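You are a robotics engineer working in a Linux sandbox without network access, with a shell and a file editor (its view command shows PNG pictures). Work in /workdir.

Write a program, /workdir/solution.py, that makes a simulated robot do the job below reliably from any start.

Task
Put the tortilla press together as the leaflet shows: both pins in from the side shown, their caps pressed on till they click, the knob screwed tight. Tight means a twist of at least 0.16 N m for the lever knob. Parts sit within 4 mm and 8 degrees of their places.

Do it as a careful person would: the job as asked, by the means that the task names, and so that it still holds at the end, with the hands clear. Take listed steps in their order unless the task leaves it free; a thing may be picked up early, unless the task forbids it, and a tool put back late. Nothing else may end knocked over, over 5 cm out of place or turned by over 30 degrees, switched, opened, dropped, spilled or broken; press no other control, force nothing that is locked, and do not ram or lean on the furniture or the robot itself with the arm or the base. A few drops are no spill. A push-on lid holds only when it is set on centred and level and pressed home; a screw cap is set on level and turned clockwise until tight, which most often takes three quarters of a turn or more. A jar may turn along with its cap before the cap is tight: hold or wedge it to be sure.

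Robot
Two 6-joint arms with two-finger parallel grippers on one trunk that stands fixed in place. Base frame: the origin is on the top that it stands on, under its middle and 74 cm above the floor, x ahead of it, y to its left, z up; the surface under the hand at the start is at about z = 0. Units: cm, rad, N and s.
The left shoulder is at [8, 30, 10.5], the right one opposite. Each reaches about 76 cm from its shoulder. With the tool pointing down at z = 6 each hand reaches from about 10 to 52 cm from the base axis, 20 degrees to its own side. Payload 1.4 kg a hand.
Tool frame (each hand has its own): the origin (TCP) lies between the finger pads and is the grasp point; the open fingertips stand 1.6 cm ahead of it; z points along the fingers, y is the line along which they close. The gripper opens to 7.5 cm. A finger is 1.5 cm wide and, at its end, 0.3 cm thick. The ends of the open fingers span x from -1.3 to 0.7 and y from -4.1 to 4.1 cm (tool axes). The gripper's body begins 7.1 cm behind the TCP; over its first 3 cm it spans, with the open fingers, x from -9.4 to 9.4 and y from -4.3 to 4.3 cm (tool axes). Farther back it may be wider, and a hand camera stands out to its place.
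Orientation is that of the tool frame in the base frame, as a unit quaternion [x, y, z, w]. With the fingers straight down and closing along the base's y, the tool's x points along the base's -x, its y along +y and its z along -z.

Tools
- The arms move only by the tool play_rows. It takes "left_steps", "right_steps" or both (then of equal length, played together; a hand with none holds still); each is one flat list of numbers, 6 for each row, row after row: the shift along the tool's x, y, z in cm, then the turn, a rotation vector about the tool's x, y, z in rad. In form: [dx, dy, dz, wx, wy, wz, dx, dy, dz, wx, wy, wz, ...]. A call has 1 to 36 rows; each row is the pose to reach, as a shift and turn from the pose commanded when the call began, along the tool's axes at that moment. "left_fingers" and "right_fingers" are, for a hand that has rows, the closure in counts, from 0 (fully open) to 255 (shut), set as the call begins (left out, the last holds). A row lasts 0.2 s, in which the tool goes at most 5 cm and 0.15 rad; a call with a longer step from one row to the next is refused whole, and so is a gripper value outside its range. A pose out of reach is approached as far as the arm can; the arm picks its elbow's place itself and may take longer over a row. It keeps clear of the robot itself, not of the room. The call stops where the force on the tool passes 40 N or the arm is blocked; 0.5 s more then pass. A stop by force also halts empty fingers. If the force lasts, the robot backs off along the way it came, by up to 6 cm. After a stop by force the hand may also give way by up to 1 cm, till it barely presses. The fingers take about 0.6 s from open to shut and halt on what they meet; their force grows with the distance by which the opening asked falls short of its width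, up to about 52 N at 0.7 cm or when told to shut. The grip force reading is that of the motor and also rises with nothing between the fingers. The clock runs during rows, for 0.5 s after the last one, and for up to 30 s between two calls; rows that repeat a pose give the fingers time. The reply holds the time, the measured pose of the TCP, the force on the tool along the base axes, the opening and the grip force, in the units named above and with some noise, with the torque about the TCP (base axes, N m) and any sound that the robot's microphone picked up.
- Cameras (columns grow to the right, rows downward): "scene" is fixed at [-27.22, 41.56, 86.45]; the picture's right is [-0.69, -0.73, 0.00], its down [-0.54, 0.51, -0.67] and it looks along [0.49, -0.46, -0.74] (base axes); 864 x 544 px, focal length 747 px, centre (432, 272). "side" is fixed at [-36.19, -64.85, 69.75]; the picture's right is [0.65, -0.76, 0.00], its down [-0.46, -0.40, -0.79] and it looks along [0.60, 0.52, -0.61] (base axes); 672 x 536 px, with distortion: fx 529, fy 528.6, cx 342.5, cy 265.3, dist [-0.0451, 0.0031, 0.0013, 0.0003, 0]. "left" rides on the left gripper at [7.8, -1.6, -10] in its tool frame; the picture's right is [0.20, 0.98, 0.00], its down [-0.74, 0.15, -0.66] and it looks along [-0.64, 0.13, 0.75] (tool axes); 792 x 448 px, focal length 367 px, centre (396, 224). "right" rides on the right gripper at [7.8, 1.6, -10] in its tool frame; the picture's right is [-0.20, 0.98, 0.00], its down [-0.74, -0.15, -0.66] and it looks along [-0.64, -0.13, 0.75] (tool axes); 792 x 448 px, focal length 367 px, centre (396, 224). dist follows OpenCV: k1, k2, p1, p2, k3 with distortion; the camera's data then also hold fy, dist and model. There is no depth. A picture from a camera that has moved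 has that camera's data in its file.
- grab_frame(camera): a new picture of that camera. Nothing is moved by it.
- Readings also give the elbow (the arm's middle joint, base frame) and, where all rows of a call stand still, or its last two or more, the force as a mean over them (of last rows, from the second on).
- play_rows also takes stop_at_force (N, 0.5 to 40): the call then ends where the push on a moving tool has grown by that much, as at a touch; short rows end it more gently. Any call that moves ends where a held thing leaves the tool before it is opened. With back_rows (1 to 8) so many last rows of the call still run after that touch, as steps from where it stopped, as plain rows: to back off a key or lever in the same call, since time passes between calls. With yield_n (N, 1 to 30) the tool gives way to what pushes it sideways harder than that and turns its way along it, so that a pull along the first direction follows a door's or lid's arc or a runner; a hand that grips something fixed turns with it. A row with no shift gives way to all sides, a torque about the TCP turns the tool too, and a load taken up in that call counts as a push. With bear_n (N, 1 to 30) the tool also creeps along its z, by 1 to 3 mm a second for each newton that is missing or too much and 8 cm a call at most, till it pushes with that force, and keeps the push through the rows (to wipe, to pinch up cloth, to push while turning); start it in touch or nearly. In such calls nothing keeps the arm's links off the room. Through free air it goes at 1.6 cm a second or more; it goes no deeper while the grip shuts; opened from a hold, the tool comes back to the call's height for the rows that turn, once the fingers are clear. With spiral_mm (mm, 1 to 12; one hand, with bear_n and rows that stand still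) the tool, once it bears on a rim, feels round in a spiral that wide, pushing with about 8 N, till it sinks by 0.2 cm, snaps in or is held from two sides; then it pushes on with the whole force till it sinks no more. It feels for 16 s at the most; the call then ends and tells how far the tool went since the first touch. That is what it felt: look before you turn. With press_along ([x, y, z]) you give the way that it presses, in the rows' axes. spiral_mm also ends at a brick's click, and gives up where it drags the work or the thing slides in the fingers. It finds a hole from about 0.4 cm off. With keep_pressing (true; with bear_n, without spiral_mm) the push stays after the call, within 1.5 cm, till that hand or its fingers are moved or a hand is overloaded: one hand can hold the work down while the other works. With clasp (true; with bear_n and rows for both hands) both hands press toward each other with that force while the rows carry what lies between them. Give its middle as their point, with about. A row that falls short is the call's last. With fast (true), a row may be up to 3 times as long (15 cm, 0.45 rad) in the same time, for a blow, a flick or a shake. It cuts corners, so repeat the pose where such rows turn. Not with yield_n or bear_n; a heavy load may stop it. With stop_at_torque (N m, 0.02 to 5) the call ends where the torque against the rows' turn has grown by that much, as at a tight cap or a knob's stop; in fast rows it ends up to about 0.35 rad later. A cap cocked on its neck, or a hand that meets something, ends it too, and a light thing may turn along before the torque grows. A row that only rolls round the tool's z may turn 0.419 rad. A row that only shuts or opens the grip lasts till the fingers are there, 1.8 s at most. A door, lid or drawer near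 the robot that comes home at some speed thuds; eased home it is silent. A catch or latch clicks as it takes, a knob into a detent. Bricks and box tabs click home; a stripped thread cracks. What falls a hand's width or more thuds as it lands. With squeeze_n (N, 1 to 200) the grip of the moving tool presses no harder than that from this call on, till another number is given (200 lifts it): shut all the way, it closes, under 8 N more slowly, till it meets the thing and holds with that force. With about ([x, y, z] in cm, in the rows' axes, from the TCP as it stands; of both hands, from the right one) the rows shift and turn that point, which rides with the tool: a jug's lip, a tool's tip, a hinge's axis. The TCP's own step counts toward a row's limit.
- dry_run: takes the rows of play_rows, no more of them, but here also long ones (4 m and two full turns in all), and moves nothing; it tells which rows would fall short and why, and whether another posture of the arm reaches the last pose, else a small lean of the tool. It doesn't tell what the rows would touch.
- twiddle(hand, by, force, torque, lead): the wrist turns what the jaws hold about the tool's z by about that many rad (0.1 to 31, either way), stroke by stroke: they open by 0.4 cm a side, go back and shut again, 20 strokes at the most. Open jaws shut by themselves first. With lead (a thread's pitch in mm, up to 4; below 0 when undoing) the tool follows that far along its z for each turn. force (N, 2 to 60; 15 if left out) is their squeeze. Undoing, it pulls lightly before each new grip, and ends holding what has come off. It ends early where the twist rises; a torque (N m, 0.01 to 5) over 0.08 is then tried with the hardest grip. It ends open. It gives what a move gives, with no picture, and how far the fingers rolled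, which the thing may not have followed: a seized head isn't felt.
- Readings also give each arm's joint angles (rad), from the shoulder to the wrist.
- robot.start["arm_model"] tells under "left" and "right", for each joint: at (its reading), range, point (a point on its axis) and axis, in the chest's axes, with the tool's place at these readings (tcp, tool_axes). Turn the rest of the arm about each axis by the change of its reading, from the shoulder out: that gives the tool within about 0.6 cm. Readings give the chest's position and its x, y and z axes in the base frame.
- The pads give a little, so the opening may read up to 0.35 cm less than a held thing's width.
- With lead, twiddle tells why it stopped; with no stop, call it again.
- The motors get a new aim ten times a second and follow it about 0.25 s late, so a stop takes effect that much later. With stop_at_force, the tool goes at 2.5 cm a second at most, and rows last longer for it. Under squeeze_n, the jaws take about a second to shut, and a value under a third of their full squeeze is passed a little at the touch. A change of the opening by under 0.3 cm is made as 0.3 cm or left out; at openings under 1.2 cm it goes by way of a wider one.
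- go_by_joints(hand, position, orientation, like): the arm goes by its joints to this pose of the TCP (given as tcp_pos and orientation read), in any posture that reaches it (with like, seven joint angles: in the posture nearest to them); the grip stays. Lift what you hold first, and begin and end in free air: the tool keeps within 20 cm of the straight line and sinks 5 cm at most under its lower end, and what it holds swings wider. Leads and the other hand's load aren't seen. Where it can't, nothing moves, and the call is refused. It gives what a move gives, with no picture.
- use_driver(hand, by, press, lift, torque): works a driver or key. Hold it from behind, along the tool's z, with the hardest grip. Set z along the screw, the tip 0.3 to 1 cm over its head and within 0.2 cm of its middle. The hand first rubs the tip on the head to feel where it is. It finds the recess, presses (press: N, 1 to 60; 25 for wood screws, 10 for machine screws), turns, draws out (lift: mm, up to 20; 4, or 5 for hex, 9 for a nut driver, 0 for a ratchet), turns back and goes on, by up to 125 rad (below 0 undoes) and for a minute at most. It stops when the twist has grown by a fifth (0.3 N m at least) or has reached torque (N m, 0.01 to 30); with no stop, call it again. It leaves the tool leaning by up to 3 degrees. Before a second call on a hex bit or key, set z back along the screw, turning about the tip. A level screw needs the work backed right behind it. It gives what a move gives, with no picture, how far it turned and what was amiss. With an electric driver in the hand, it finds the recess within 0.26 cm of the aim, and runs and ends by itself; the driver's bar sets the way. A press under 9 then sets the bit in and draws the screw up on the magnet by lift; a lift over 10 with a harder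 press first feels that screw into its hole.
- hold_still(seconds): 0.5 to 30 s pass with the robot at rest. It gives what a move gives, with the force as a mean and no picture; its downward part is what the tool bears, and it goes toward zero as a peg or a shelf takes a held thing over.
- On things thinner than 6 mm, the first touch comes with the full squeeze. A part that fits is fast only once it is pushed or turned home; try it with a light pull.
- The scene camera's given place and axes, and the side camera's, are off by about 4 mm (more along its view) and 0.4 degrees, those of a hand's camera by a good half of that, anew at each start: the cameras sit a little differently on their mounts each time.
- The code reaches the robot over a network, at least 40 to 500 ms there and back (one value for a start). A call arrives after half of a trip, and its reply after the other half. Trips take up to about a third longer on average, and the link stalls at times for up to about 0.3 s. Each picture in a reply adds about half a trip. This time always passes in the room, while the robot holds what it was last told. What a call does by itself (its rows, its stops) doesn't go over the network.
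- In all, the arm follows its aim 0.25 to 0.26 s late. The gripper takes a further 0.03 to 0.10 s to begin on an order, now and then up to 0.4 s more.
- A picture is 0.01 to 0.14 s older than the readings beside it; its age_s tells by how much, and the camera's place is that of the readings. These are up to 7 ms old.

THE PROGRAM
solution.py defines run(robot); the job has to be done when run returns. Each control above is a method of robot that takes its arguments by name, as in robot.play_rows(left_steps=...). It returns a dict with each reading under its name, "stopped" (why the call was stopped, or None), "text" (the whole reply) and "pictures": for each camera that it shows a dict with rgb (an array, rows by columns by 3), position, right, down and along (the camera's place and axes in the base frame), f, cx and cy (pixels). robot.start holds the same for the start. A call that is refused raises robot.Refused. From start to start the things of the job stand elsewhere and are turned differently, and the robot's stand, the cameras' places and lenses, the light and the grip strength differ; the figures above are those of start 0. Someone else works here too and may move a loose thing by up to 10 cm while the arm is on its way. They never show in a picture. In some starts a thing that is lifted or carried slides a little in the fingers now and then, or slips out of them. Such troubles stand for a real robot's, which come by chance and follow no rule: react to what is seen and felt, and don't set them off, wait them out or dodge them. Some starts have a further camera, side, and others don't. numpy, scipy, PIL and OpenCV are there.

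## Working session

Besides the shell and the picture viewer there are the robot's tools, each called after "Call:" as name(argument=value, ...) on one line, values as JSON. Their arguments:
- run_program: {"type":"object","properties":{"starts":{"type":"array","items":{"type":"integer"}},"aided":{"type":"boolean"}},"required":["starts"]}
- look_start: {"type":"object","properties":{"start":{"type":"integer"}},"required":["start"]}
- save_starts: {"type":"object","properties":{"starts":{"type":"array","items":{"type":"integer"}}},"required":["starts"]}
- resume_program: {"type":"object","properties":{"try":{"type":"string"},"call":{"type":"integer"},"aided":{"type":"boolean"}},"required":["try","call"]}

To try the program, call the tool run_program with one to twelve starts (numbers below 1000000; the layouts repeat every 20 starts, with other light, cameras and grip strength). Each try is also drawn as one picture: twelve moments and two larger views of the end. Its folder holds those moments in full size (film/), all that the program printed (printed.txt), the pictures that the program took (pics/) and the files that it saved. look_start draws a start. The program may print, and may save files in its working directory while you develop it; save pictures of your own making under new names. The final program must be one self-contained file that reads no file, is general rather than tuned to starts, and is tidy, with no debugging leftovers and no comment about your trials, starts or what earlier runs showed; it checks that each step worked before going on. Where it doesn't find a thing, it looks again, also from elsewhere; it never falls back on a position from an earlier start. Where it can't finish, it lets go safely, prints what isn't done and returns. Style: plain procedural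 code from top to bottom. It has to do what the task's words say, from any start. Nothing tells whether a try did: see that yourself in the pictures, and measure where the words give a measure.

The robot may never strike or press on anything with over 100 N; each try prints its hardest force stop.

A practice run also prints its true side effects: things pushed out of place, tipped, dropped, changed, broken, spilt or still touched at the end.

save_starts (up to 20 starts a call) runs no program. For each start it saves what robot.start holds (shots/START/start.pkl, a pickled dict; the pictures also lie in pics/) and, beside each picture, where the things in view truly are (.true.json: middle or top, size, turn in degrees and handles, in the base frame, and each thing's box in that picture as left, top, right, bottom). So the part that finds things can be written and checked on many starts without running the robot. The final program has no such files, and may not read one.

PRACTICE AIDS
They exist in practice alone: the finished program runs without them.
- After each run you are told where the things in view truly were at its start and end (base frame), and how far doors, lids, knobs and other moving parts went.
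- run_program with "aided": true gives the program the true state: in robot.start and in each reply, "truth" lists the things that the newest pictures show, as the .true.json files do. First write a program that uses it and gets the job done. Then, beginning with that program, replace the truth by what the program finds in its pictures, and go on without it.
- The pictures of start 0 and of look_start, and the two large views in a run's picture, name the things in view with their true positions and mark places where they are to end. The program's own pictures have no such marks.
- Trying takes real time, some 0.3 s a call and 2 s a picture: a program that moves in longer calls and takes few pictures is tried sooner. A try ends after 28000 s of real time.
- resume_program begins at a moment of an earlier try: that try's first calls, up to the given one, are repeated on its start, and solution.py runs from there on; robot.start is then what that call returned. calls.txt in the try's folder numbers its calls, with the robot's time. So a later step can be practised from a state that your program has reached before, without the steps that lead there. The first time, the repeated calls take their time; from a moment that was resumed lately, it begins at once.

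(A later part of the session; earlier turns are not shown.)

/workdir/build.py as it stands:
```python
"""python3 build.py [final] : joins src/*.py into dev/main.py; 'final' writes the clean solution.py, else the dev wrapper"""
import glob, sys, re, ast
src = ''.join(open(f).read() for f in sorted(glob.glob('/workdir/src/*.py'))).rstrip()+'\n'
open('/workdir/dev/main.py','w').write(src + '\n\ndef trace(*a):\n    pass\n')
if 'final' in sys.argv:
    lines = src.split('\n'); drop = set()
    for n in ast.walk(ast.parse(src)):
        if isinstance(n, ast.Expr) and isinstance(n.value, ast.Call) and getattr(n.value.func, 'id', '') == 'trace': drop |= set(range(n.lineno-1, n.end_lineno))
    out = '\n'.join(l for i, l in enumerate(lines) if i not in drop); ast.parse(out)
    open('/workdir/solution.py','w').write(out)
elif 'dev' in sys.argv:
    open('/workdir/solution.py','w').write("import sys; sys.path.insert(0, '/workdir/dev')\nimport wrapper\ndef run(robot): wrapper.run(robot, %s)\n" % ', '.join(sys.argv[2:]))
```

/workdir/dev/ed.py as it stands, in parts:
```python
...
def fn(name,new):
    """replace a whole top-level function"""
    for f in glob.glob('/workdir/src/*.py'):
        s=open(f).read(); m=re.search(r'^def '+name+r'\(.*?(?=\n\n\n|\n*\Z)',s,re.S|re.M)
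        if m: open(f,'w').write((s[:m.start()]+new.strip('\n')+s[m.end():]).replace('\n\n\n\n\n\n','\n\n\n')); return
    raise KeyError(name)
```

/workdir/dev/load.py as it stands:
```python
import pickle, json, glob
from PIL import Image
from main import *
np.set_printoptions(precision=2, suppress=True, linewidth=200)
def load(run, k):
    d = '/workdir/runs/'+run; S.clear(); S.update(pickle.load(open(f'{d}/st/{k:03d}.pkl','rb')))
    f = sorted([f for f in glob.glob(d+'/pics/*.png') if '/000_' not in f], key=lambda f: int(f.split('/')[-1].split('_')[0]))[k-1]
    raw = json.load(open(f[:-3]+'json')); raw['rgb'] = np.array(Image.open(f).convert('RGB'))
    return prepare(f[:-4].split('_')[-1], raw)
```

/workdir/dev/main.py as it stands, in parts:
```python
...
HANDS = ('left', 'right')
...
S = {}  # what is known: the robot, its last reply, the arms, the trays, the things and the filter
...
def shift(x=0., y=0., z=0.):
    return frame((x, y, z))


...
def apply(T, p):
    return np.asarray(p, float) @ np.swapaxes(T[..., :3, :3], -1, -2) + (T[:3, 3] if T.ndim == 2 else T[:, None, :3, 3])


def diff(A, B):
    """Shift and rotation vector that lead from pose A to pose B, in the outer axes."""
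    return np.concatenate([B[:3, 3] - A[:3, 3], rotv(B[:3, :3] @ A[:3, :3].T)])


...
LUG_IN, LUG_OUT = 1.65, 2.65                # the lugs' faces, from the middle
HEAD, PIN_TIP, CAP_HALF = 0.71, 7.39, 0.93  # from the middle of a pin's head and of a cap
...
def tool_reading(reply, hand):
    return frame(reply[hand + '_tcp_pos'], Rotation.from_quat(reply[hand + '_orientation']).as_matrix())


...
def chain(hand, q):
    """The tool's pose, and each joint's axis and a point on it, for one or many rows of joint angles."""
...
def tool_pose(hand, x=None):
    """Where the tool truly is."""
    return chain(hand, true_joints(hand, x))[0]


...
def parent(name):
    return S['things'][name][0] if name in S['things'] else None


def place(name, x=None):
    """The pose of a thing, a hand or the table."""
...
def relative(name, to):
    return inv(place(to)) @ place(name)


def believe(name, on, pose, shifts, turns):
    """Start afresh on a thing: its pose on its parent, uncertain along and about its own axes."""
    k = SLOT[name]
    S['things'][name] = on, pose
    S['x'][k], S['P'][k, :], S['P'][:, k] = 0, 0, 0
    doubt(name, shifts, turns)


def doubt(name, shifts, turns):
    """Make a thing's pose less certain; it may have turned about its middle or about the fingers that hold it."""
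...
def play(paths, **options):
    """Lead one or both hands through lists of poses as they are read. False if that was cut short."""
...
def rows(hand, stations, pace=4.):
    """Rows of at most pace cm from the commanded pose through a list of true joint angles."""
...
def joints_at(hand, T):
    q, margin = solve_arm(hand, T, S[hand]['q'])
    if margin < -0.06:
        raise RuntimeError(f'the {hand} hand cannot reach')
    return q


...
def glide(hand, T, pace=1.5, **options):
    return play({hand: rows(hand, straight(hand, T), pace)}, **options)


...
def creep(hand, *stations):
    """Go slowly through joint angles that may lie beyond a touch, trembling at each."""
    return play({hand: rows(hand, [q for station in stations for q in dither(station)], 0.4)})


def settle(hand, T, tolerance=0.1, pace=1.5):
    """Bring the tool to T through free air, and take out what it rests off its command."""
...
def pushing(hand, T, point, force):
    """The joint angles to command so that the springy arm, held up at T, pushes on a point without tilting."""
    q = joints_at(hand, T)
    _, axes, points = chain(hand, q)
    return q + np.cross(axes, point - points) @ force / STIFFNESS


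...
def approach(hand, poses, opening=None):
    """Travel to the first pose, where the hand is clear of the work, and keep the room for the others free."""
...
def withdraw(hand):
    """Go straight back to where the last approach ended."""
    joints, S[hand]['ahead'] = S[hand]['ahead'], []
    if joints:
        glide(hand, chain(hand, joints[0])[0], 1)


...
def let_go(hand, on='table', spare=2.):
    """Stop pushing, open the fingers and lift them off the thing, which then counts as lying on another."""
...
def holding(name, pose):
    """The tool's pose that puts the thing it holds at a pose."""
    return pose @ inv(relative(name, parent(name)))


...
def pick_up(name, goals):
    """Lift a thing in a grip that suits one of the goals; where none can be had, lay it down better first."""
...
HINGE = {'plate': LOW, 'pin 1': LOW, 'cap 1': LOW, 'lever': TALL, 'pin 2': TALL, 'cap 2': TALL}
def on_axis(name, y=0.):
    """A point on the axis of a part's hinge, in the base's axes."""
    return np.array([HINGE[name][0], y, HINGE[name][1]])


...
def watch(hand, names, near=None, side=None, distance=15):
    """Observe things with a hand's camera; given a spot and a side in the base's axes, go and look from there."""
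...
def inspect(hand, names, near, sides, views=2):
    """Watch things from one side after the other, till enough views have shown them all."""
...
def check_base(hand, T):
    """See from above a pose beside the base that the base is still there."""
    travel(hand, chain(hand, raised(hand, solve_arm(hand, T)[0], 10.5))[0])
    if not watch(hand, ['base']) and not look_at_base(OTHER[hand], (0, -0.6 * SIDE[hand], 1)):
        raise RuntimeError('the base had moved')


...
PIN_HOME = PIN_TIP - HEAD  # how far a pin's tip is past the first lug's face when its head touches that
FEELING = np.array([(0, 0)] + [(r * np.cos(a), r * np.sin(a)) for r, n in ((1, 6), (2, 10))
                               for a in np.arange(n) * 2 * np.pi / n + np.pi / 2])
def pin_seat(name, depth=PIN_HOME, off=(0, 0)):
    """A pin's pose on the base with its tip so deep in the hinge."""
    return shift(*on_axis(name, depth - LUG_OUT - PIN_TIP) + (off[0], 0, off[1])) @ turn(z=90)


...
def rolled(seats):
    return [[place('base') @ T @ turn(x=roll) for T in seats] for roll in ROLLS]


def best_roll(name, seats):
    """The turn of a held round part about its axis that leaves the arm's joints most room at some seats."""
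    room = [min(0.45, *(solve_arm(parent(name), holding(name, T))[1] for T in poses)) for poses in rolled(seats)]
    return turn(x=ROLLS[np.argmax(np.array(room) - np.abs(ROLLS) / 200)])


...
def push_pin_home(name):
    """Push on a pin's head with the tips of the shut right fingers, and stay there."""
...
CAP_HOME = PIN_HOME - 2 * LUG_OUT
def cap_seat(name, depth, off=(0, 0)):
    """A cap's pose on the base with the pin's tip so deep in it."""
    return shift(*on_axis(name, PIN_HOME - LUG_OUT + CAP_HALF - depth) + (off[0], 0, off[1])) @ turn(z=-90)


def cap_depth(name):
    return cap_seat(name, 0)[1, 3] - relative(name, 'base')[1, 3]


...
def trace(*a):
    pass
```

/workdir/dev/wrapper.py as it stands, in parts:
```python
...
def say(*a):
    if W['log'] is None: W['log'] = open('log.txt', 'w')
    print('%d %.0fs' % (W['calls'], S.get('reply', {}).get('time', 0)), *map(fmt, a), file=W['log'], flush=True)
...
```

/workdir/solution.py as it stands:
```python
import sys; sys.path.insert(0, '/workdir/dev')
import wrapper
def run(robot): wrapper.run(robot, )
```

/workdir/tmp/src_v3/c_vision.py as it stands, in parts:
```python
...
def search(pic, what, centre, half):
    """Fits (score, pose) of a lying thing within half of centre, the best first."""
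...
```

View /workdir/tmp/s.png

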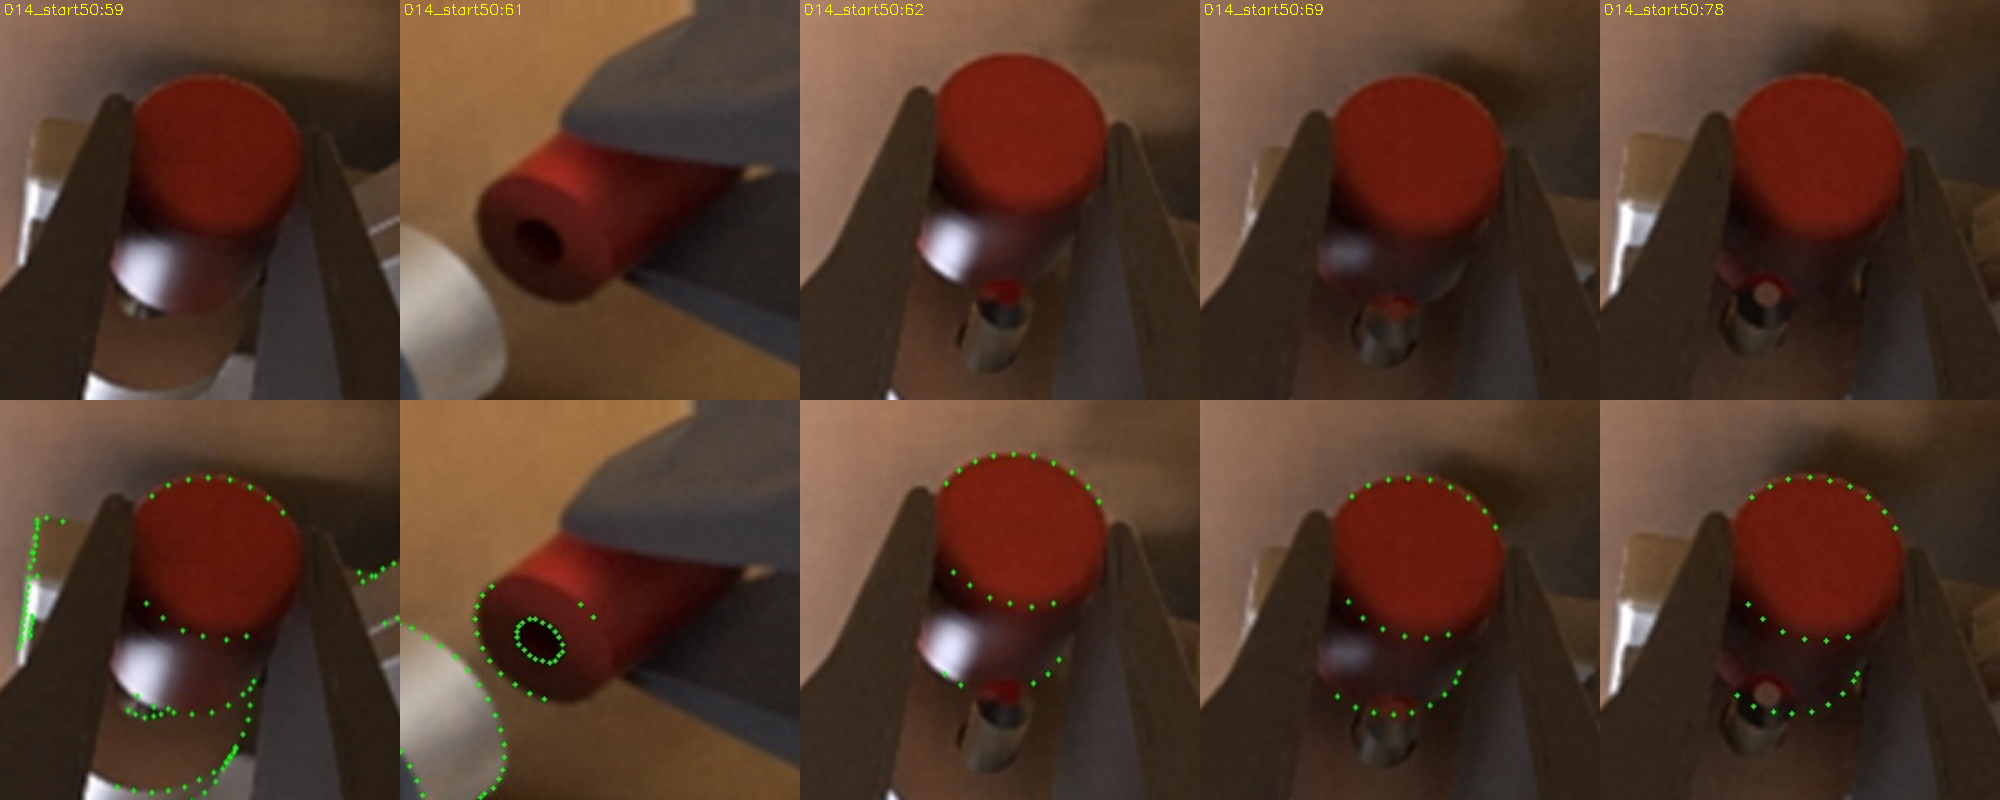

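```bash
cd /workdir; cat > dev/capstat.py <<'E'
import glob, re, sys
for f in sorted(glob.glob('/workdir/runs/%s*/log.txt' % (sys.argv[1] if len(sys.argv)>1 else '01[1-9]'))):
    L = open(f).read().split('\n')
    for i, l in enumerate(L):
        if ' home [' in l and i+1 < len(L):
            cap = [x for x in L[:i] if ' obs ' in x and ' cap ' in x][-2:]; base = [x for x in L[:i] if ' obs ' in x and ' base ' in x][-1]
            try:
                e = [float(v) for v in re.search(r'err\[(.*?)\]', cap[-1]).group(1).split()]; b = [float(v) for v in re.search(r'err\[(.*?)\]', base).group(1).split()]
                yaw = float(base.split('yaw')[1]); k = int(re.search(r'cap (\d)', cap[-1]).group(1))
            except Exception: continue
            X = (-10.2, 10.45)[k-1]
            rel = [e[0]-b[0]+yaw/57.3*5, e[1]-b[1]-yaw/57.3*X, e[2]-b[2]]
            n = 0
            for x in L[i+1:]:
                if ' cap [' in x: n += 1
                elif ' obs ' not in x: break
            nxt = next((x for x in L[i+1:] if ' cap [' in x), '')
            print(f.split('/')[-2][0:3], f.split('start')[1].split('/')[0].rjust(2), k, 'rel %5.2f %5.2f %5.2f' % tuple(rel), 'r', [re.search(r' r (\d+)', c).group(1) for c in cap], l.split('home')[1][:18], 'n', n, nxt.split(']',1)[-1][:25])
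E
python3 dev/capstat.py; cat src/c_vision.py | sed -n 1,260p
```

```text
013 13 1 rel  0.01 -0.01  0.06 r ['29', '22']  [0.06 0.21 0.20 0 n 1  [-0.10 -1.15 -0.09 0.01 
013 13 2 rel  0.11 -0.13 -0.13 r ['24', '23']  [0.03 0.13 0.05 0 n 1  [-0.04 -1.16 -0.02 0.01 
013 19 1 rel -0.04  0.06  0.12 r ['21', '27']  [0.10 0.08 0.29 0 n 1  [-0.09 -1.19 -0.02 0.01 
013 19 2 rel  0.05 -0.14 -0.22 r ['23', '31']  [-0.20 0.26 -0.02 n 1  [-0.10 -1.13 -0.03 0.01 
013 22 1 rel  0.01 -0.13  0.09 r ['24', '24']  [-0.20 -0.15 -0.2 n 2  [-0.47 -0.25 -0.66 0.05 
013 22 2 rel  0.04 -0.11 -0.05 r ['27', '29']  [-0.36 0.16 -0.10 n 1  [-0.04 -1.20 -0.00 0.01 
013 29 1 rel -0.09 -0.09 -0.02 r ['22', '23']  [-0.03 0.06 -0.01 n 1  [-0.11 -1.08 -0.02 0.02 
013 29 2 rel -0.09  0.09 -0.13 r ['22', '31']  [-0.06 0.27 0.21  n 1  [-0.12 -1.14 0.12 0.01 0
013 32 1 rel -0.06 -0.08 -0.07 r ['33', '27']  [-0.06 0.04 0.02  n 1  [-0.10 -1.16 0.01 0.02 0
013 32 1 rel  0.17  0.19 -0.20 r ['29', '30']  [0.02 0.03 -0.06  n 1  [-0.12 -0.98 -0.12 0.02 
013 32 2 rel  0.12 -0.19 -0.09 r ['23', '21']  [-0.17 0.18 0.18  n 1  [-0.14 -1.21 -0.08 0.01 
013 33 1 rel -0.03 -0.03  0.04 r ['23', '25']  [-0.19 0.00 0.04  n 1  [-0.04 -1.11 -0.03 0.01 
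013 33 2 rel  0.05  0.04 -0.15 r ['20', '31']  [-0.15 0.26 0.21  n 1  [-0.12 -1.20 -0.01 0.01 
013  8 1 rel -0.01 -0.06  0.12 r ['22', '24']  [-0.05 0.07 -0.04 n 2  [-0.13 -0.22 -0.05 0.05 
013  8 2 rel -0.01 -0.08 -0.14 r ['23', '28']  [-0.08 0.13 0.10  n 1  [-0.10 -1.11 -0.11 0.01 
014  0 1 rel -0.05 -0.14  0.08 r ['22', '23']  [-0.28 -0.06 -0.1 n 1  [0.00 -1.14 0.04 0.01 -0
014  0 2 rel  0.09 -0.09 -0.25 r ['24', '36']  [-0.10 0.16 0.13  n 1  [-0.15 -1.24 -0.12 0.01 
014 43 1 rel -0.15 -0.11  0.16 r ['22', '24']  [-0.05 0.13 0.10  n 17  [-0.39 -0.37 -0.82 0.05 
014 43 1 rel  0.01  0.06 -0.04 r ['24', '26']  [0.05 -0.12 -0.17 n 15  [-0.84 -0.48 -0.59 0.04 
014 43 1 rel -0.09 -0.33 -0.37 r ['20', '24']  [0.10 0.19 0.28 0 n 0 
014 45 1 rel -0.02  0.02  0.00 r ['30', '23']  [0.02 0.15 0.25 0 n 2  [-0.12 -0.27 -0.06 0.04 
014 46 1 rel  0.00 -0.05 -0.06 r ['24', '26']  [0.12 0.23 0.28 0 n 1  [-0.06 -1.10 0.02 0.02 0
014 46 2 rel  0.11  0.05 -0.27 r ['23', '22']  [-0.10 0.24 0.34  n 1  [-0.05 -1.13 -0.04 0.01 
014 50 1 rel -0.08 -0.16  0.17 r ['33', '21']  [0.03 0.16 0.19 0 n 17  [-0.27 -0.55 -0.61 0.04 
014 50 1 rel -0.06 -0.07  0.15 r ['21', '21']  [0.00 0.04 -0.02  n 1  [-0.04 -1.13 -0.01 0.01 
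014 50 2 rel  0.01 -0.11 -0.05 r ['26', '27']  [0.04 0.23 0.20 0 n 1  [-0.06 -1.25 0.02 0.01 -
014 51 1 rel  0.05  0.11 -0.06 r ['26', '21']  [-0.06 0.10 0.09  n 1  [-0.04 -1.04 -0.10 0.02 
014 51 2 rel  0.13 -0.10 -0.21 r ['22', '24']  [-0.11 0.20 0.17  n 1  [-0.04 -1.14 0.03 0.02 0
014 58 1 rel -0.03 -0.09 -0.02 r ['22', '22']  [0.04 0.21 0.26 0 n 1  [-0.07 -1.15 -0.00 0.01 
014 58 1 rel -0.01 -0.11  0.06 r ['27', '23']  [0.10 0.17 0.34 0 n 1  [0.02 -1.19 0.04 0.01 -0
014 58 2 rel  0.05 -0.24 -0.07 r ['24', '26']  [-0.12 0.35 0.22  n 1  [-0.13 -1.26 0.02 0.01 0
# ---------------------------------------------------------------- fitting models to pictures

def project(pic, points):
    return points[..., :2] / np.maximum(points[..., 2:], 0.1) * pic['f'] + [pic['cx'] - 0.5, pic['cy'] - 0.5]


def add_gradients(pic):
    logs = np.log(cv2.GaussianBlur(pic['rgb'].astype(np.float32), (0, 0), 0.8) + 20)
    pic['colour'] = np.dstack([logs.mean(2), 1.2 * (logs[..., 0] - logs[..., 2]), 1.2 * (logs[..., 0] - logs[..., 1])])
    pic['gx'], pic['gy'] = cv2.Scharr(pic['colour'], -1, 1, 0) / 32, cv2.Scharr(pic['colour'], -1, 0, 1) / 32
    pic['light'] = np.exp(1.5 * pic['colour'][..., 0])
    pic['grain'] = 0.012 + 2 * float(np.median(norm(pic['gx'][::3, ::3], axis=2)))
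    return pic


def mask_robot(pic):
    """Mark the pixels that show the robot itself."""
    mask, view = np.zeros(pic['rgb'].shape[:2], np.uint8), inv(pic['pose'])
    for hand in HANDS:
        own = hand == pic['camera']
        opening = max(gap(hand), WIDTH[kind(held_by(hand))] - 0.1 if held_by(hand) else 0)
        rack = list(itertools.product((-5, 0.9), (-opening / 2 - 2.5, max(opening / 2 + 2.5, 3.8)), (-5.7, -8)))
        for piece in finger_pieces(opening) + [rack]:
            corners = apply(view @ tool_pose(hand), piece)
            if corners[:, 2].min() > 1:
                rim = cv2.convexHull(project(pic, corners).round().astype(np.int32))
                cv2.fillConvexPoly(mask, rim, 1)
                cv2.polylines(mask, [rim], True, 1, 5 if own else 9)
        if not own:
            for *centre, r in body_balls(hand, true_joints(hand), opening)[6:]:
                c = apply(view, centre)
                if c[2] > 1.5 * r:
                    cv2.circle(mask, project(pic, c).round().astype(int).tolist(), int(r * pic['f'] / c[2]), 1, -1)
    pic['mask'] = mask
    pic.pop('maps', None)


def prepare(camera, raw):
    pic = dict(camera=camera, rgb=np.asarray(raw['rgb']), f=raw['f'], cx=raw['cx'], cy=raw['cy'], pose=camera_reading(raw))
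    if raw.get('dist') is not None:
        lenses = [np.array([[raw['f'], 0, raw['cx'] - 0.5], [0, fy, raw['cy'] - 0.5], [0, 0, 1]])
                  for fy in (raw.get('fy', raw['f']), raw['f'])]
        pic['rgb'] = cv2.undistort(pic['rgb'], lenses[0], np.array(raw['dist'], float), None, lenses[1])
    if camera in HANDS:
        note_joints(camera, pic['pose'] @ inv(S[camera]['camera']))
        pic['pose'] = tool_pose(camera) @ mount(camera)
    mask_robot(pic)
    return add_gradients(pic)


def snap(camera):
    pic = prepare(camera, S['robot'].grab_frame(camera=camera)['pictures'][camera])
    S['album'] = S['album'][-11:] + [pic]
    return pic


def edge_strength(gx, gy, nx, ny, grain):
    """How much the colours change across a direction rather than along it, from 0 to 1, and the raw change."""
    across, along = gx * nx + gy * ny, gy * nx - gx * ny
    across, along = [np.sqrt(np.einsum('...k,...k', g, g)) for g in (across, along)]
    return np.maximum(across - along, 0) / (across + grain), across


PAD = 100


def edge_maps(pic):
    """Blurred edge strength for eight directions, at half size and padded."""
    if 'maps' not in pic:
        layers = []
        for a in np.arange(8, dtype=np.float32) * np.float32(np.pi / 8):
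            s = edge_strength(pic['gx'], pic['gy'], np.cos(a), np.sin(a), pic['grain'])[0]
            s[pic['mask'] > 0] = 0
            s = cv2.GaussianBlur(cv2.dilate(s, np.ones((3, 3))), (0, 0), 1.5)[::2, ::2]
            s = s - 0.5 * cv2.blur(s, (15, 15))
            s[pic['mask'][::2, ::2] > 0] = 0.12
            layers.append(s)
        pic['maps'] = np.pad(np.array(layers), ((0, 0), (PAD, PAD), (PAD, PAD)), constant_values=0.12)
    return pic['maps']


def slide_template(maps, uv, normals, weights, reach):
    """The mean edge strength under a template for every shift of up to reach map cells."""
    layers = np.round(np.arctan2(normals[:, 1], normals[:, 0]) * 8 / np.pi).astype(int) % 8
    n = 2 * reach + 1
    corners = np.clip(np.round(uv / 2).astype(int) + PAD - reach, 0, [maps.shape[2] - n, maps.shape[1] - n])
    total = np.zeros((n, n), np.float32)
    for layer, (i, j), w in zip(layers.tolist(), corners.tolist(), (weights / weights.sum()).tolist()):
        total += w * maps[layer, j:j + n, i:i + n]
    return total


def edges_in_view(pic, shape, T, others=()):
    """The edge rows of a shape at pose T (camera axes) that nothing hides."""
    eye = inv(T)[:3, 3]
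    edges = outline(shape, eye)
    points = apply(T, edges[:, :3])
    uv = project(pic, points).round().astype(int)
    height, width = pic['mask'].shape
    ok = (points[:, 2] > 1) & (uv > 3).all(1) & (uv < [width - 4, height - 4]).all(1)
    ok[ok] = pic['mask'][uv[ok, 1], uv[ok, 0]] == 0
    ok[ok] = ~hidden(shape, eye, edges[ok, :3])
    for other, back in others:
        ok[ok] = ~hidden(other, back[:3, 3], apply(back, points[ok]))
    return edges[ok]


def draw_edges(pic, edges, T):
    """Edge points in camera axes and in the picture, with their normals there and their weights."""
    points = apply(T, edges[:, :3])
    uv = project(pic, points)
    along = project(pic, points + 0.01 * edges[:, 3:6] @ T[:3, :3].T) - uv
    weights = edges[:, 6] * np.clip(norm(along, axis=1) * 100 * points[:, 2] / pic['f'], 1e-3, 1)
    return points, uv, unit(along[:, ::-1] * [-1, 1]), weights


def pixel_rates(pic, points, normals, centre):
    """How far edge points move along their normals for a shift of their shape and a turn about centre."""
    g = np.column_stack([normals, -(normals * points[:, :2]).sum(1) / points[:, 2]]) * pic['f'] / points[:, 2:]
    return np.hstack([g, np.cross(points - centre, g)])


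def edge_peaks(pic, uv, normals, reach):
    """Offsets and strengths of the picture's edges along each point's normal."""
    d = np.arange(-reach, reach + 0.1, 0.5)
    nx, ny = normals[:, :1].astype(np.float32), normals[:, 1:].astype(np.float32)
    x, y = (uv[:, :1] + nx * d).astype(np.float32), (uv[:, 1:] + ny * d).astype(np.float32)
    gx, gy = [sum(cv2.remap(pic[g], x + k * ny, y - k * nx, cv2.INTER_CUBIC) for k in (-1.5, 0, 1.5)) / 3 for g in ('gx', 'gy')]
    strength, raw = edge_strength(gx, gy, nx[..., None], ny[..., None], pic['grain'])
    strength *= cv2.remap(pic['mask'], x, y, cv2.INTER_NEAREST) == 0
    raw *= cv2.remap(pic['light'], x, y, cv2.INTER_CUBIC)
    a, b, c = raw[:, :-2], raw[:, 1:-1], raw[:, 2:]
    peak = (b > a) & (b >= c)
    return d[1:-1] + peak * 0.25 * (a - c) / np.minimum(a - 2 * b + c, -1e-9), strength[:, 1:-1] * peak


def refine(pic, shape, T, prior, info, others, widths):
    """Pull a pose onto the picture's edges. Gives the pose, how well it matches, and its information."""
    score, H = 0., info
    for width in widths:
        edges = edges_in_view(pic, shape, T, others)
        if len(edges) < 12:
            return T, 0., info
        _, uv, normals, weights = draw_edges(pic, edges, T)
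        offsets, strengths = edge_peaks(pic, uv, normals, int(2.5 * width + 1))
        rows = np.arange(len(uv))
        for _ in range(5):
            points = apply(T, edges[:, :3])
            misses = offsets - ((project(pic, points) - uv) * normals).sum(1)[:, None]
            votes = strengths * np.exp(-0.5 * (misses / width) ** 2)
            best = votes.argmax(1)
            A, w = pixel_rates(pic, points, normals, T[:3, 3]), weights * votes[rows, best] / width ** 2
            H = A.T @ (A * w[:, None]) + info
            T = moved(T, np.linalg.solve(H, A.T @ (w * misses[rows, best]) + info @ diff(T, prior)))
            score = (weights * votes[rows, best]).sum() / (weights.sum() + 3)
    return T, score, H


def locate(pic, shape, prior, cov, others=(), tries=40):
    """The best fit of a shape near a prior pose: rough guesses are slid over the picture, the best refined."""
    rng, info = np.random.default_rng(0), inv(cov)
    edges = edges_in_view(pic, shape, prior, others)
    if len(edges) < 12:
        return prior, 0., info
    edges = edges[rng.permutation(len(edges))[:160]]
    points, uv, normals, weights = draw_edges(pic, edges, prior)
    middle = np.average(points, 0, weights)
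    G = pixel_rates(pic, np.array([middle, middle]), np.eye(2), prior[:3, 3])
    pixel_cov = G @ cov @ G.T
    K = cov @ G.T @ inv(pixel_cov)
    A = pixel_rates(pic, points, normals, prior[:3, 3])
    guesses = [(np.inf, prior)]
    if np.sqrt(((A @ cov) * A).sum(1).max()) > 2.5:
        reach = int(min(PAD - 1, 2 + 1.5 * np.sqrt(pixel_cov.diagonal().max())))
        shifts = 2 * np.dstack(np.meshgrid(*[np.arange(-reach, reach + 1)] * 2))
        cost = 0.003 * ((shifts @ inv(pixel_cov)) * shifts).sum(2)
        for k, d in enumerate(rng.standard_normal((tries, 6)) @ np.linalg.cholesky(cov).T):
            d = (d - K @ G @ d) * (k > 0)
            _, uv, normals, weights = draw_edges(pic, edges, moved(prior, d))
            scores = slide_template(edge_maps(pic), uv, normals, weights, reach) - cost
            best = np.unravel_index(scores.argmax(), scores.shape)
            goal = np.average(uv, 0, weights) + shifts[best]
            for _ in range(3):
                d = d + K @ (goal - np.average(project(pic, apply(moved(prior, d), edges[:, :3])), 0, weights))
            guesses.append((scores[best], moved(prior, d)))
        guesses.sort(key=lambda guess: -guess[0])

    def merit(fit):
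        return fit[1] - 0.003 * diff(prior, fit[0]) @ info @ diff(prior, fit[0])

    best = max((refine(pic, shape, T, prior, info, others, (3.5, 2.2, 1.5)) for _, T in guesses[:6]), key=merit)
    return refine(pic, shape, best[0], prior, info, others, (1.5, 1.5))


def in_the_way(pic, name=None):
    """The known things but one, each with the camera's pose in its axes."""
    return [(MODELS[kind(other)], inv(place(other)) @ pic['pose']) for other in S['things'] if other != name]


GOOD_FIT = dict(base=0.42, plate=0.42, lever=0.42, pin=0.36, cap=0.4, knob=0.36)


def match(pic, name, new=False):
    """Fit a thing in a picture near where it is believed to be: a score (0: not there) and the filter's update."""
    hand = pic['camera'] if pic['camera'] in HANDS else None

    def pose_of(x):
        return inv(tool_pose(hand, x) @ mount(hand, x) if hand else pic['pose']) @ place(name, x)

    prior, J, cov = predict(pose_of, set(slots_of(hand or 'table') + slots_of(name)))
    if hand:
        pic['pose'] = tool_pose(hand) @ mount(hand)
    else:
        cov = cov + spread(np.eye(3), 0.7, 0.4)
    loose = np.degrees(np.sqrt(np.trace(cov[3:, 3:]))) > 3
    T, score, H = locate(pic, MODELS[kind(name)], prior, cov, in_the_way(pic, name), 100 if loose else 25)
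    surprise = diff(prior, T) @ inv(cov) @ diff(prior, T)
    if parent(name) == 'table':
        score = min(score, likeness(pic, kind(name), T, new))
    seen = score > GOOD_FIT[kind(name)] and surprise < 45
    trace('match', pic, name, prior, T, score, surprise, seen)
    return score * seen, (pose_of, J, cov, T, inv(H))


def observe(pic, name):
    """Learn from a picture where a thing is, allowing that it may have been pushed or have slid. False if it isn't seen."""
    score, update = match(pic, name)
    before = S['P'].copy()
    doubt(name, *(((0.4, 0.08, 0.4), (1.5, 8, 0.5)) if parent(name) in HANDS else ((0.8, 0.8, 0.05), (0.5, 0.5, 6))))
    loose_score, loose_update = match(pic, name)
    if loose_score > score + 0.05:
        score, update = loose_score, loose_update
    else:
        S['P'] = before
    if score:
        correct(*update)
    trace('observe', pic, name, score, update is loose_update)
    return score > 0


def observe_fingers(pic):
    """Learn how the camera sits on its mount from the wide open fingers."""
    hand = pic['camera']

    def pose_of(x):
        return inv(mount(hand, x))

    bare = dict(pic, mask=np.zeros_like(pic['mask']))
    bare.pop('maps', None)
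    bare['mask'][int(pic['cy'] + 0.38 * pic['f']):] = 1
    prior, J, cov = predict(pose_of, ARM_SLOT[hand] + MOUNT)
    cov = cov + spread(prior[:3, :3], (0.03, 0.01, 0.06), 0.15)
    T, score, H = locate(bare, OPEN_FINGERS, prior, cov, tries=20)
    if score > 0.4:
        correct(pose_of, J, cov, T, inv(H))
        pic['pose'] = tool_pose(hand) @ mount(hand)
        mask_robot(pic)
    trace('fingers', hand, score, S['x'][ARM_SLOT[hand] + MOUNT])
```

```bash
cd /workdir; grep -B8 -A22 'blocked' runs/014_start58/log.txt | grep -v '  obs' | cut -c1-330; grep -B12 -A3 'blocked' runs/014_start43/log.txt | grep -v '  obs' | cut -c1-330; grep -l blocked runs/*/log.txt; grep -h -A1 'heard: snap' runs/01[34]*/log.txt | grep press | awk '{print $4}' | sort -n | uniq -c
```

```text
193 541s home [0.04 0.21 0.26 0.01 -0.01 0.01]
197 558s cap [0.00 0.00] [-0.07 -1.15 -0.00 0.01 0.00 0.01]
198 560s press 4 [0.00 -1.27 0.05] [-0.04 0.03 0.02] [0.0, 2.5, 0.3] [-1.7, -3.5, -0.6]
199 561s press 6 [0.00 -1.31 0.04] [-0.01 0.05 0.10] [0.3, 7.7, -0.2] [-1.0, -6.1, 0.0]
200 562s press 8 [0.06 -1.36 0.04] [-0.00 0.08 0.15] [0.2, 8.1, -0.2] [0.9, -7.6, 0.1]
201 564s press 10 [0.09 -1.43 0.07] [-0.01 0.10 0.22] [-1.3, 14.5, -1.7] [-0.8, -8.6, 0.2]
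202 565s press 12 [0.12 -1.47 0.08] [-0.01 0.13 0.25] [-0.5, 13.3, -1.2] [0.0, -11.3, -0.1]
203 567s   play ['left', 'right'] {} ['stopped in row 2 (left hand): the arm was blocked; the commanded pose is now the measured one']
204 568s press 14 [-0.00 -1.00 0.02] [0.05 -0.12 -0.12] [-0.7, 0.2, 1.2] [0.4, -0.4, 0.9]
206 571s TROUBLE the cap did not click
211 582s  fingers right 0.61 [0.18 0.19 -0.25] [-0.13 -0.07 0.11]
229 638s home [0.10 0.17 0.34 0.01 -0.01 0.00]
234 658s cap [0.00 0.00] [0.02 -1.19 0.04 0.01 -0.00 0.00]
235 660s press 4 [0.07 -1.35 0.07] [-0.05 -0.00 0.02] [-1.5, 5.6, -1.6] [0.2, -3.2, -1.5]
236 661s press 6 [0.06 -1.43 0.10] [-0.04 0.02 0.05] [-1.4, 10.3, -3.3] [-0.5, -6.0, -0.1]
237 662s press 8 [0.10 -1.48 0.11] [-0.03 0.06 0.13] [1.0, 6.8, 1.1] [-0.3, -8.0, 1.0]
238 664s press 10 [0.13 -1.56 0.09] [-0.02 0.09 0.17] [0.1, 11.0, 0.4] [-0.2, -10.5, -0.3]
239 665s   play ['left', 'right'] {} ['heard: snap']
239 665s press 12 [0.12 -1.67 0.15] [-0.02 0.12 0.23] [-1.4, 11.8, -1.0] [0.2, -10.2, -0.8]
467 1523s cap [0.19 -0.26] [-0.08 -0.72 -0.44 0.03 0.01 0.01]
473 1544s cap [0.30 -0.10] [0.24 -0.76 -0.21 0.03 -0.00 0.01]
474 1545s press 4 [0.27 -0.90 0.05] [0.17 0.45 0.43] [-1.0, 2.6, -5.0] [-0.9, -3.6, -2.3]
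475 1546s press 6 [0.20 -1.02 0.08] [0.22 0.46 0.48] [-2.2, 5.6, -4.0] [-0.4, -3.7, -1.2]
476 1548s press 8 [0.17 -1.08 0.09] [0.21 0.50 0.50] [-2.1, 6.2, -2.5] [-0.8, -6.4, -0.9]
477 1549s press 10 [0.15 -1.15 0.08] [0.27 0.52 0.51] [-4.3, 12.3, -7.6] [0.2, -7.2, -1.0]
478 1551s press 12 [0.13 -1.24 0.08] [0.29 0.53 0.51] [0.2, 12.0, -5.9] [-1.3, -10.6, -2.6]
479 1552s press 14 [0.12 -1.32 0.08] [0.33 0.52 0.56] [-3.8, 15.8, -7.2] [-0.6, -8.6, -0.7]
480 1553s press 16 [0.12 -1.41 0.04] [0.32 0.56 0.55] [-1.3, 17.1, -6.2] [-3.2, -15.2, 1.0]
481 1555s press 18 [0.12 -1.47 0.03] [0.41 0.56 0.59] [-1.8, 20.9, -6.7] [-5.1, -17.0, -1.4]
482 1556s press 20 [0.09 -1.50 0.03] [0.40 0.61 0.63] [2.1, 19.1, -6.6] [-3.2, -19.0, -0.8]
483 1558s   play ['left', 'right'] {} ['stopped in row 2 (right hand): the arm was blocked; the commanded pose is now the measured one']
484 1560s press 22 [-0.24 0.07 -0.62] [0.19 0.28 0.33] [0.8, 1.1, -2.1] [-0.9, -0.9, 0.4]
486 1563s TROUBLE the cap did not click
492 1576s  fingers right 0.60 [0.38 -0.10 -0.04] [-0.01 -0.14 0.09]
runs/006_start1/log.txt
runs/006_start19/log.txt
runs/007_start19/log.txt
runs/013_start0/log.txt
runs/013_start13/log.txt
runs/013_start22/log.txt
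runs/013_start32/log.txt
runs/014_start0/log.txt
runs/014_start43/log.txt
runs/014_start45/log.txt
runs/014_start46/log.txt
runs/014_start58/log.txt
      2 12
      6 14
     16 16
      1 18
```

```bash
cd /workdir; for r in 013_start0 013_start13 013_start22 013_start32 014_start0 014_start45 014_start46; do echo == $r; grep -v '  obs' runs/$r/log.txt | grep -B2 -A2 'blocked' | cut -c1-260; done; grep -h -o 'joints allow.*' -r runs/*/printed.txt | sort | uniq -c | head -3
```

```text
== 013_start0
79 154s   play ['right'] {'right_fingers': 211} ['right hand out of reach, approached as far as the arm can: row 18 (row 18: the arm would meet the other arm; short by 0.3 cm and 0.0 rad)']
80 155s TROUBLE the right hand was stopped on its way
83 159s   play ['right'] {'right_fingers': 0} ['stopped in row 5 (left hand): the arm was blocked (arm near the other arm); the commanded pose is now the measured one']
84 160s TROUBLE the right hand was stopped on its way
99 214s knuckle 0 [0.33 -0.20 1.86]
== 013_start13
183 420s press 12 [-0.23 -1.56 0.06] [-0.05 0.07 0.24] [-4.0, 17.3, -2.1] [0.1, -10.9, -1.3]
184 421s press 14 [-0.21 -1.62 0.09] [-0.03 0.04 0.26] [-0.9, 14.1, -0.2] [0.6, -11.0, -0.8]
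185 423s   play ['left', 'right'] {} ['heard: snap', 'stopped in row 2 (left hand): the arm was blocked; the commanded pose is now the measured one']
186 424s press 16 [-0.12 -1.24 0.04] [-0.07 -0.24 -0.12] [0.9, 0.1, 0.9] [-0.1, -0.6, 0.9]
194 439s STAGE fit the lever wall 739 cpu 55
== 013_start22
177 365s press 10 [-0.01 -1.50 0.14] [-0.00 0.19 0.10] [-3.0, 11.2, -0.5] [-0.3, -10.8, -0.7]
178 366s press 12 [-0.00 -1.56 0.19] [0.03 0.21 0.12] [1.0, 12.2, -0.5] [0.1, -11.8, 0.9]
179 368s   play ['left', 'right'] {} ['heard: snap', 'stopped in row 2 (left hand): the arm was blocked; the commanded pose is now the measured one']
180 369s press 14 [-0.10 -1.30 0.14] [-0.01 -0.07 -0.22] [-0.2, 1.1, 1.5] [-0.4, 0.5, -0.6]
188 380s STAGE fit the lever wall 663 cpu 63
== 013_start32
191 377s TROUBLE the cap did not click
192 379s   play ['left', 'right'] {} ['right hand out of reach, approached as far as the arm can: row 3 (row 3: the arm would meet the other arm; short by 0.3 cm and 0.017 rad)']
195 384s   play ['right'] {'right_fingers': 0} ['stopped in row 3 (left hand): the arm was blocked (hand on the other arm); the commanded pose is now the measured one']
196 385s TROUBLE the right hand was stopped on its way
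211 424s home [0.02 0.03 -0.06 0.00 0.00 -0.00]
== 014_start0
192 568s press 10 [0.05 -1.50 0.18] [-0.11 0.07 0.11] [-0.1, 12.0, -0.7] [-0.7, -7.1, -0.5]
193 569s press 12 [0.10 -1.57 0.19] [-0.10 0.09 0.08] [0.9, 13.6, 0.5] [-2.1, -10.7, 0.3]
194 570s   play ['left', 'right'] {} ['heard: snap', 'stopped in row 2 (left hand): the arm was blocked; the commanded pose is now the measured one']
195 572s press 14 [-0.08 -1.15 0.05] [-0.16 -0.19 -0.26] [0.1, 0.5, 0.7] [0.7, -0.4, 0.4]
204 589s STAGE fit the lever wall 1517 cpu 114
== 014_start45
193 548s press 12 [-0.10 -1.64 0.23] [-0.16 0.09 0.19] [-0.9, 12.6, -1.5] [0.4, -11.4, 0.3]
194 549s press 14 [-0.11 -1.74 0.21] [-0.18 0.09 0.24] [-1.3, 14.8, -2.3] [-1.1, -12.9, 0.4]
195 551s   play ['left', 'right'] {} ['heard: snap', 'stopped in row 2 (left hand): the arm was blocked; the commanded pose is now the measured one']
196 552s press 16 [-0.03 -1.27 0.13] [-0.17 -0.21 -0.22] [0.1, -0.4, 0.9] [1.6, -0.9, -0.5]
205 568s STAGE fit the lever wall 1497 cpu 116
== 014_start46
182 550s press 12 [0.02 -1.59 0.02] [-0.02 0.13 0.14] [-2.0, 14.4, -0.7] [-0.8, -11.7, -0.1]
183 552s press 14 [0.05 -1.66 -0.00] [0.03 0.17 0.22] [-2.5, 16.8, -2.6] [-1.5, -13.0, -0.1]
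184 554s   play ['left', 'right'] {} ['heard: snap', 'stopped in row 2 (left hand): the arm was blocked; the commanded pose is now the measured one']
185 555s press 16 [-0.06 -1.13 0.05] [0.09 -0.09 -0.18] [1.1, 0.4, 1.2] [1.2, -0.3, -0.2]
194 571s STAGE fit the lever wall 1474 cpu 114
      1 joints allow a turn about the tool's z of", 'chest position', 'chest axes', 'truth', 'pictures'])
      1 joints allow a turn about the tool's z of: [2.269, -1.92]
```

```bash
cd /workdir/dev; export OMP_NUM_THREADS=1; cat > blk.py <<'E'
import glob, re
from load import *
for f in sorted(glob.glob('/workdir/runs/01[34]*/log.txt')):
    L = open(f).read().split('\n'); run = f.split('/')[-2]
    for i, l in enumerate(L):
        if ' press ' in l and 'TROUBLE' not in l and not any(' press ' in x for x in L[i+1:i+3]):
            force = float(l.split()[3]); blocked = re.search(r'\((\w+) hand\): the arm was blocked', L[i-1])
            o = [x for x in L[:i] if ' obs ' in x and ' cap ' in x][-1]; k = int(o.split()[3][1:]); name = re.search(r'cap \d', o).group(0)
            S.clear(); S.update(pickle.load(open(f'/workdir/runs/{run}/st/{k:03d}.pkl','rb')))
            T = shift(*(-2.1*place('base')[:3,1])) @ tool_pose('left'); point = place(name)[:3,3]-2.1*place('base')[:3,1]
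            q0 = joints_at('left', T); q = pushing('left', T, point, -force*place('base')[:3,1]); d = diff(T, chain('left', q)[0])
            print(run, name, force, blocked and blocked.group(1), 'pos %.1f rot %.3f' % (norm(d[:3]), norm(d[3:])), q-q0)
E
python3 blk.py
```

```text
013_start13 cap 1 16.0 left pos 12.0 rot 0.452 [ 0.02 -0.01 -0.06 -0.36 -0.09  0.  ]
013_start13 cap 2 16.0 None pos 9.7 rot 0.384 [ 0.06 -0.01 -0.04 -0.26 -0.2  -0.  ]
013_start19 cap 1 16.0 None pos 11.4 rot 0.440 [ 0.02 -0.01 -0.06 -0.35 -0.12  0.  ]
013_start19 cap 2 16.0 None pos 9.2 rot 0.370 [ 0.06 -0.01 -0.03 -0.23 -0.22 -0.  ]
013_start22 cap 1 14.0 left pos 10.3 rot 0.401 [ 0.02 -0.01 -0.05 -0.32 -0.1   0.  ]
013_start22 cap 2 16.0 None pos 9.1 rot 0.367 [ 0.07 -0.   -0.03 -0.22 -0.22 -0.  ]
013_start29 cap 1 16.0 None pos 11.2 rot 0.433 [ 0.03 -0.01 -0.06 -0.34 -0.13  0.  ]
013_start29 cap 2 16.0 None pos 9.8 rot 0.375 [ 0.07 -0.01 -0.03 -0.24 -0.22 -0.  ]
013_start32 cap 1 10.0 None pos 7.1 rot 0.286 [ 0.01 -0.01 -0.04 -0.23 -0.08 -0.  ]
013_start32 cap 1 14.0 None pos 10.4 rot 0.414 [ 0.02 -0.01 -0.06 -0.34 -0.08 -0.  ]
013_start32 cap 2 14.0 None pos 7.6 rot 0.314 [ 0.05 -0.   -0.03 -0.18 -0.2   0.  ]
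013_start33 cap 1 16.0 None pos 12.0 rot 0.453 [ 0.02 -0.01 -0.06 -0.37 -0.09 -0.  ]
013_start33 cap 2 16.0 None pos 10.0 rot 0.393 [ 0.06 -0.01 -0.04 -0.28 -0.2  -0.  ]
013_start8 cap 1 16.0 None pos 11.7 rot 0.451 [ 0.03 -0.01 -0.06 -0.36 -0.11  0.  ]
013_start8 cap 2 16.0 None pos 9.4 rot 0.369 [ 0.07 -0.   -0.03 -0.24 -0.22  0.  ]
014_start0 cap 1 14.0 left pos 10.5 rot 0.397 [ 0.02 -0.01 -0.05 -0.32 -0.09  0.  ]
014_start0 cap 2 14.0 None pos 8.9 rot 0.346 [ 0.06 -0.01 -0.03 -0.24 -0.18  0.  ]
014_start43 cap 1 22.0 right pos 13.5 rot 0.551 [ 0.04 -0.02 -0.07 -0.41 -0.23  0.  ]
014_start45 cap 1 16.0 left pos 11.9 rot 0.461 [ 0.02 -0.01 -0.06 -0.37 -0.12  0.  ]
014_start46 cap 1 16.0 left pos 11.6 rot 0.461 [ 0.02 -0.01 -0.06 -0.37 -0.13 -0.  ]
014_start46 cap 2 14.0 None pos 7.7 rot 0.311 [ 0.06 -0.   -0.02 -0.17 -0.21  0.  ]
014_start50 cap 1 16.0 None pos 8.0 rot 0.356 [ 0.03 -0.01 -0.04 -0.22 -0.23  0.  ]
014_start50 cap 2 18.0 None pos 9.9 rot 0.399 [ 0.08 -0.   -0.03 -0.17 -0.3   0.  ]
014_start51 cap 1 16.0 None pos 11.9 rot 0.448 [ 0.02 -0.01 -0.06 -0.36 -0.1   0.  ]
014_start51 cap 2 16.0 None pos 9.8 rot 0.386 [ 0.06 -0.01 -0.04 -0.26 -0.2  -0.  ]
014_start58 cap 1 14.0 left pos 10.1 rot 0.389 [ 0.02 -0.01 -0.05 -0.31 -0.11  0.  ]
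014_start58 cap 1 12.0 None pos 8.6 rot 0.336 [ 0.02 -0.01 -0.04 -0.27 -0.09 -0.  ]
014_start58 cap 2 12.0 None pos 6.9 rot 0.277 [ 0.05 -0.   -0.02 -0.17 -0.17 -0.  ]
```

```bash
cd /workdir/dev; cat ed.py; cp -r ../src ../tmp/src_v4; cat > /tmp/e.py <<'E'
from ed import *
fn('cap_depth', '''def cap_mouth(name):
    """Where a cap's mouth is from its pin's tip: sideways, how deep on it, and upward."""
    return (apply(relative(name, 'base'), (CAP_HALF, 0, 0)) - on_axis(name, PIN_HOME - LUG_OUT)) * (1, -1, 1)
''')
fn('fit_cap', '''def slide_cap_on(name, aim):
    """Feel for the pin's tip with a cap's bore; a cap that hangs back or skids has missed it. Gives the offset that worked."""
    for off in 0.16 * FEELING + (0, 0.08):
        settle('left', aim(-0.4, off), 0.08)
        for depths in ((0.15, 0.55), (0.95,), (1.5,)):
            creep('left', *[joints_at('left', aim(depth, off)) for depth in depths])
            mouth = cap_mouth(name)
            trace('note', 'cap', off, depths[-1], mouth)
            if mouth[1] < depths[-1] - 0.7 or norm(mouth[::2] - off) > 0.4:
                break
        else:
            return off
        glide('left', aim(-0.7, mouth[::2]), 0.5)
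        if not watch('left', ['base', name]):
            break
    raise RuntimeError('the cap did not find its pin')


def press_cap(name, aim, off):
    """Press a cap and its pin together between the hands, ever harder, till the cap clicks."""
    def press(depth, force):
        push, point = force * place('base')[:3, 1], place(name)[:3, 3]
        return play({'left': rows('left', [pushing('left', aim(depth, off), point, -push)], 2),
                     'right': rows('right', [pushing('right', backing, point, push)], 2)})

    backing = tool_pose('right')
    for force in range(2, 25, 2):
        went_on = press(min(cap_mouth(name)[1], CAP_HOME), force)
        trace('note', 'press', force, cap_mouth(name), diff(backing, tool_pose('right'))[:3],
              S['reply']['left_contact_force'], S['reply']['right_contact_force'])
        if S['clicked'] or not went_on or norm(diff(backing, tool_pose('right'))[:3]) > 1:
            break
    press(CAP_HOME if S['clicked'] else 0.8, 0)
    doubt('base', (0.15, 0.3, 0), (0, 0, 1))


def fit_cap(name):
    """Line a cap up with its pin, push the pin home, and put the cap on while the right hand backs the pin."""
    pin, seats = name.replace('cap', 'pin'), [cap_seat(name, -2), cap_seat(name, CAP_HOME)]
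    if parent(name) == 'base':
        return
    pick_up(name, rolled(seats))
    roll = best_roll(name, seats)

    def aim(depth, off=(0, 0)):
        return holding(name, place('base') @ cap_seat(name, depth, off) @ roll)

    check_base('left', aim(-2))
    approach('left', [aim(-2), aim(CAP_HOME)])
    watch('left', [name, 'base'])
    settle('left', aim(-0.6), 0.2)
    watch('left', ['base', name])
    inward = -np.sign(HINGE[name][0])
    inspect('right', ['base', name], on_axis(name, LUG_OUT + 1), [(inward, -0.3, 0.7), (0, -0.5, 1), (-inward, -0.5, 1)])
    push_pin_home(pin)
    S['clicked'] = False
    press_cap(name, aim, slide_cap_on(name, aim))
    withdraw('right')
    if not S['clicked']:
        raise RuntimeError('the cap did not click')
    let_go('left', 'base', 1.4)
    believe(pin, 'base', pin_seat(pin), 0.03, 0.3)
    believe(name, 'base', cap_seat(name, CAP_HOME), 0.03, 0.3)
    inspect('left', ['base'], on_axis(name), [(0, 0.4, 1), (-0.6, 0.4, 1)], 1)
''')
E
PYTHONPATH=. python3 /tmp/e.py; cat > k1.py <<'E'
import main as M
class Stop(Exception): pass
def press_cap(name, aim, off):
    backing = tool_pose('right')
    def press(depth, force, pace):
        push, point = force * place('base')[:3, 1], place(name)[:3, 3]
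        p = {'left': rows('left', [pushing('left', aim(depth, off), point, -push)], pace), 'right': rows('right', [pushing('right', backing, point, push)], pace)}
        t = S['reply']['time']; ok = play(p)
        say('press', force, pace, len(p['left']), ok, 'dt', S['reply']['time']-t, cap_mouth(name), diff(backing, tool_pose('right'))[:3], [round(norm(diff(p[h][-1], tool_reading(S['reply'], h))[:3]),1) for h in HANDS], S['reply']['left_contact_force'], S['reply']['right_contact_force'])
        return ok
    for pace, step in ((2, 2), (1, 2), (2, 1), (0.3, 2)):
        for force in range(2, 25, step):
            if not press(min(cap_mouth(name)[1], CAP_HOME), force, pace) or norm(diff(backing, tool_pose('right'))[:3]) > 1: break
        press(CAP_HOME, 0, 2)
    raise Stop
M.press_cap = press_cap
try: M.fit_cap('cap 1')
except Stop: pass
E
cd ..; grep STAGE runs/014_start58/log.txt; python3 build.py dev "resume='014_start58/ck_$(grep 'STAGE fit the first cap' runs/014_start58/log.txt | cut -d' ' -f1).pkl', script='k1.py'"; cat solution.py
```

```text
import glob,re
def sub(a,b):
    hits=[f for f in glob.glob('/workdir/src/*.py') for _ in range(open(f).read().count(a))]
    assert len(hits)==1,(len(hits),a)
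    s=open(hits[0]).read(); open(hits[0],'w').write(s.replace(a,b))
def fn(name,new):
    """replace a whole top-level function"""
    for f in glob.glob('/workdir/src/*.py'):
        s=open(f).read(); m=re.search(r'^def '+name+r'\(.*?(?=\n\n\n|\n*\Z)',s,re.S|re.M)
        if m: open(f,'w').write((s[:m.start()]+new.strip('\n')+s[m.end():]).replace('\n\n\n\n\n\n','\n\n\n')); return
    raise KeyError(name)
1 1s STAGE find the base wall 1 cpu 1
30 67s STAGE set the base out wall 706 cpu 65
48 118s STAGE fit the plate wall 786 cpu 69
101 269s STAGE fit the first pin wall 1018 cpu 87
149 424s STAGE fit the first cap wall 1277 cpu 106
248 686s STAGE fit the lever wall 1730 cpu 141
288 804s STAGE fit the second pin wall 1911 cpu 154
332 918s STAGE fit the second cap wall 2098 cpu 171
386 1048s STAGE fit the knob wall 2308 cpu 188
532 1486s STAGE straighten the lever wall 3124 cpu 210
547 1530s STAGE end wall 3179 cpu 217
import sys; sys.path.insert(0, '/workdir/dev')
import wrapper
def run(robot): wrapper.run(robot, resume='014_start58/ck_149.pkl', script='k1.py')
```

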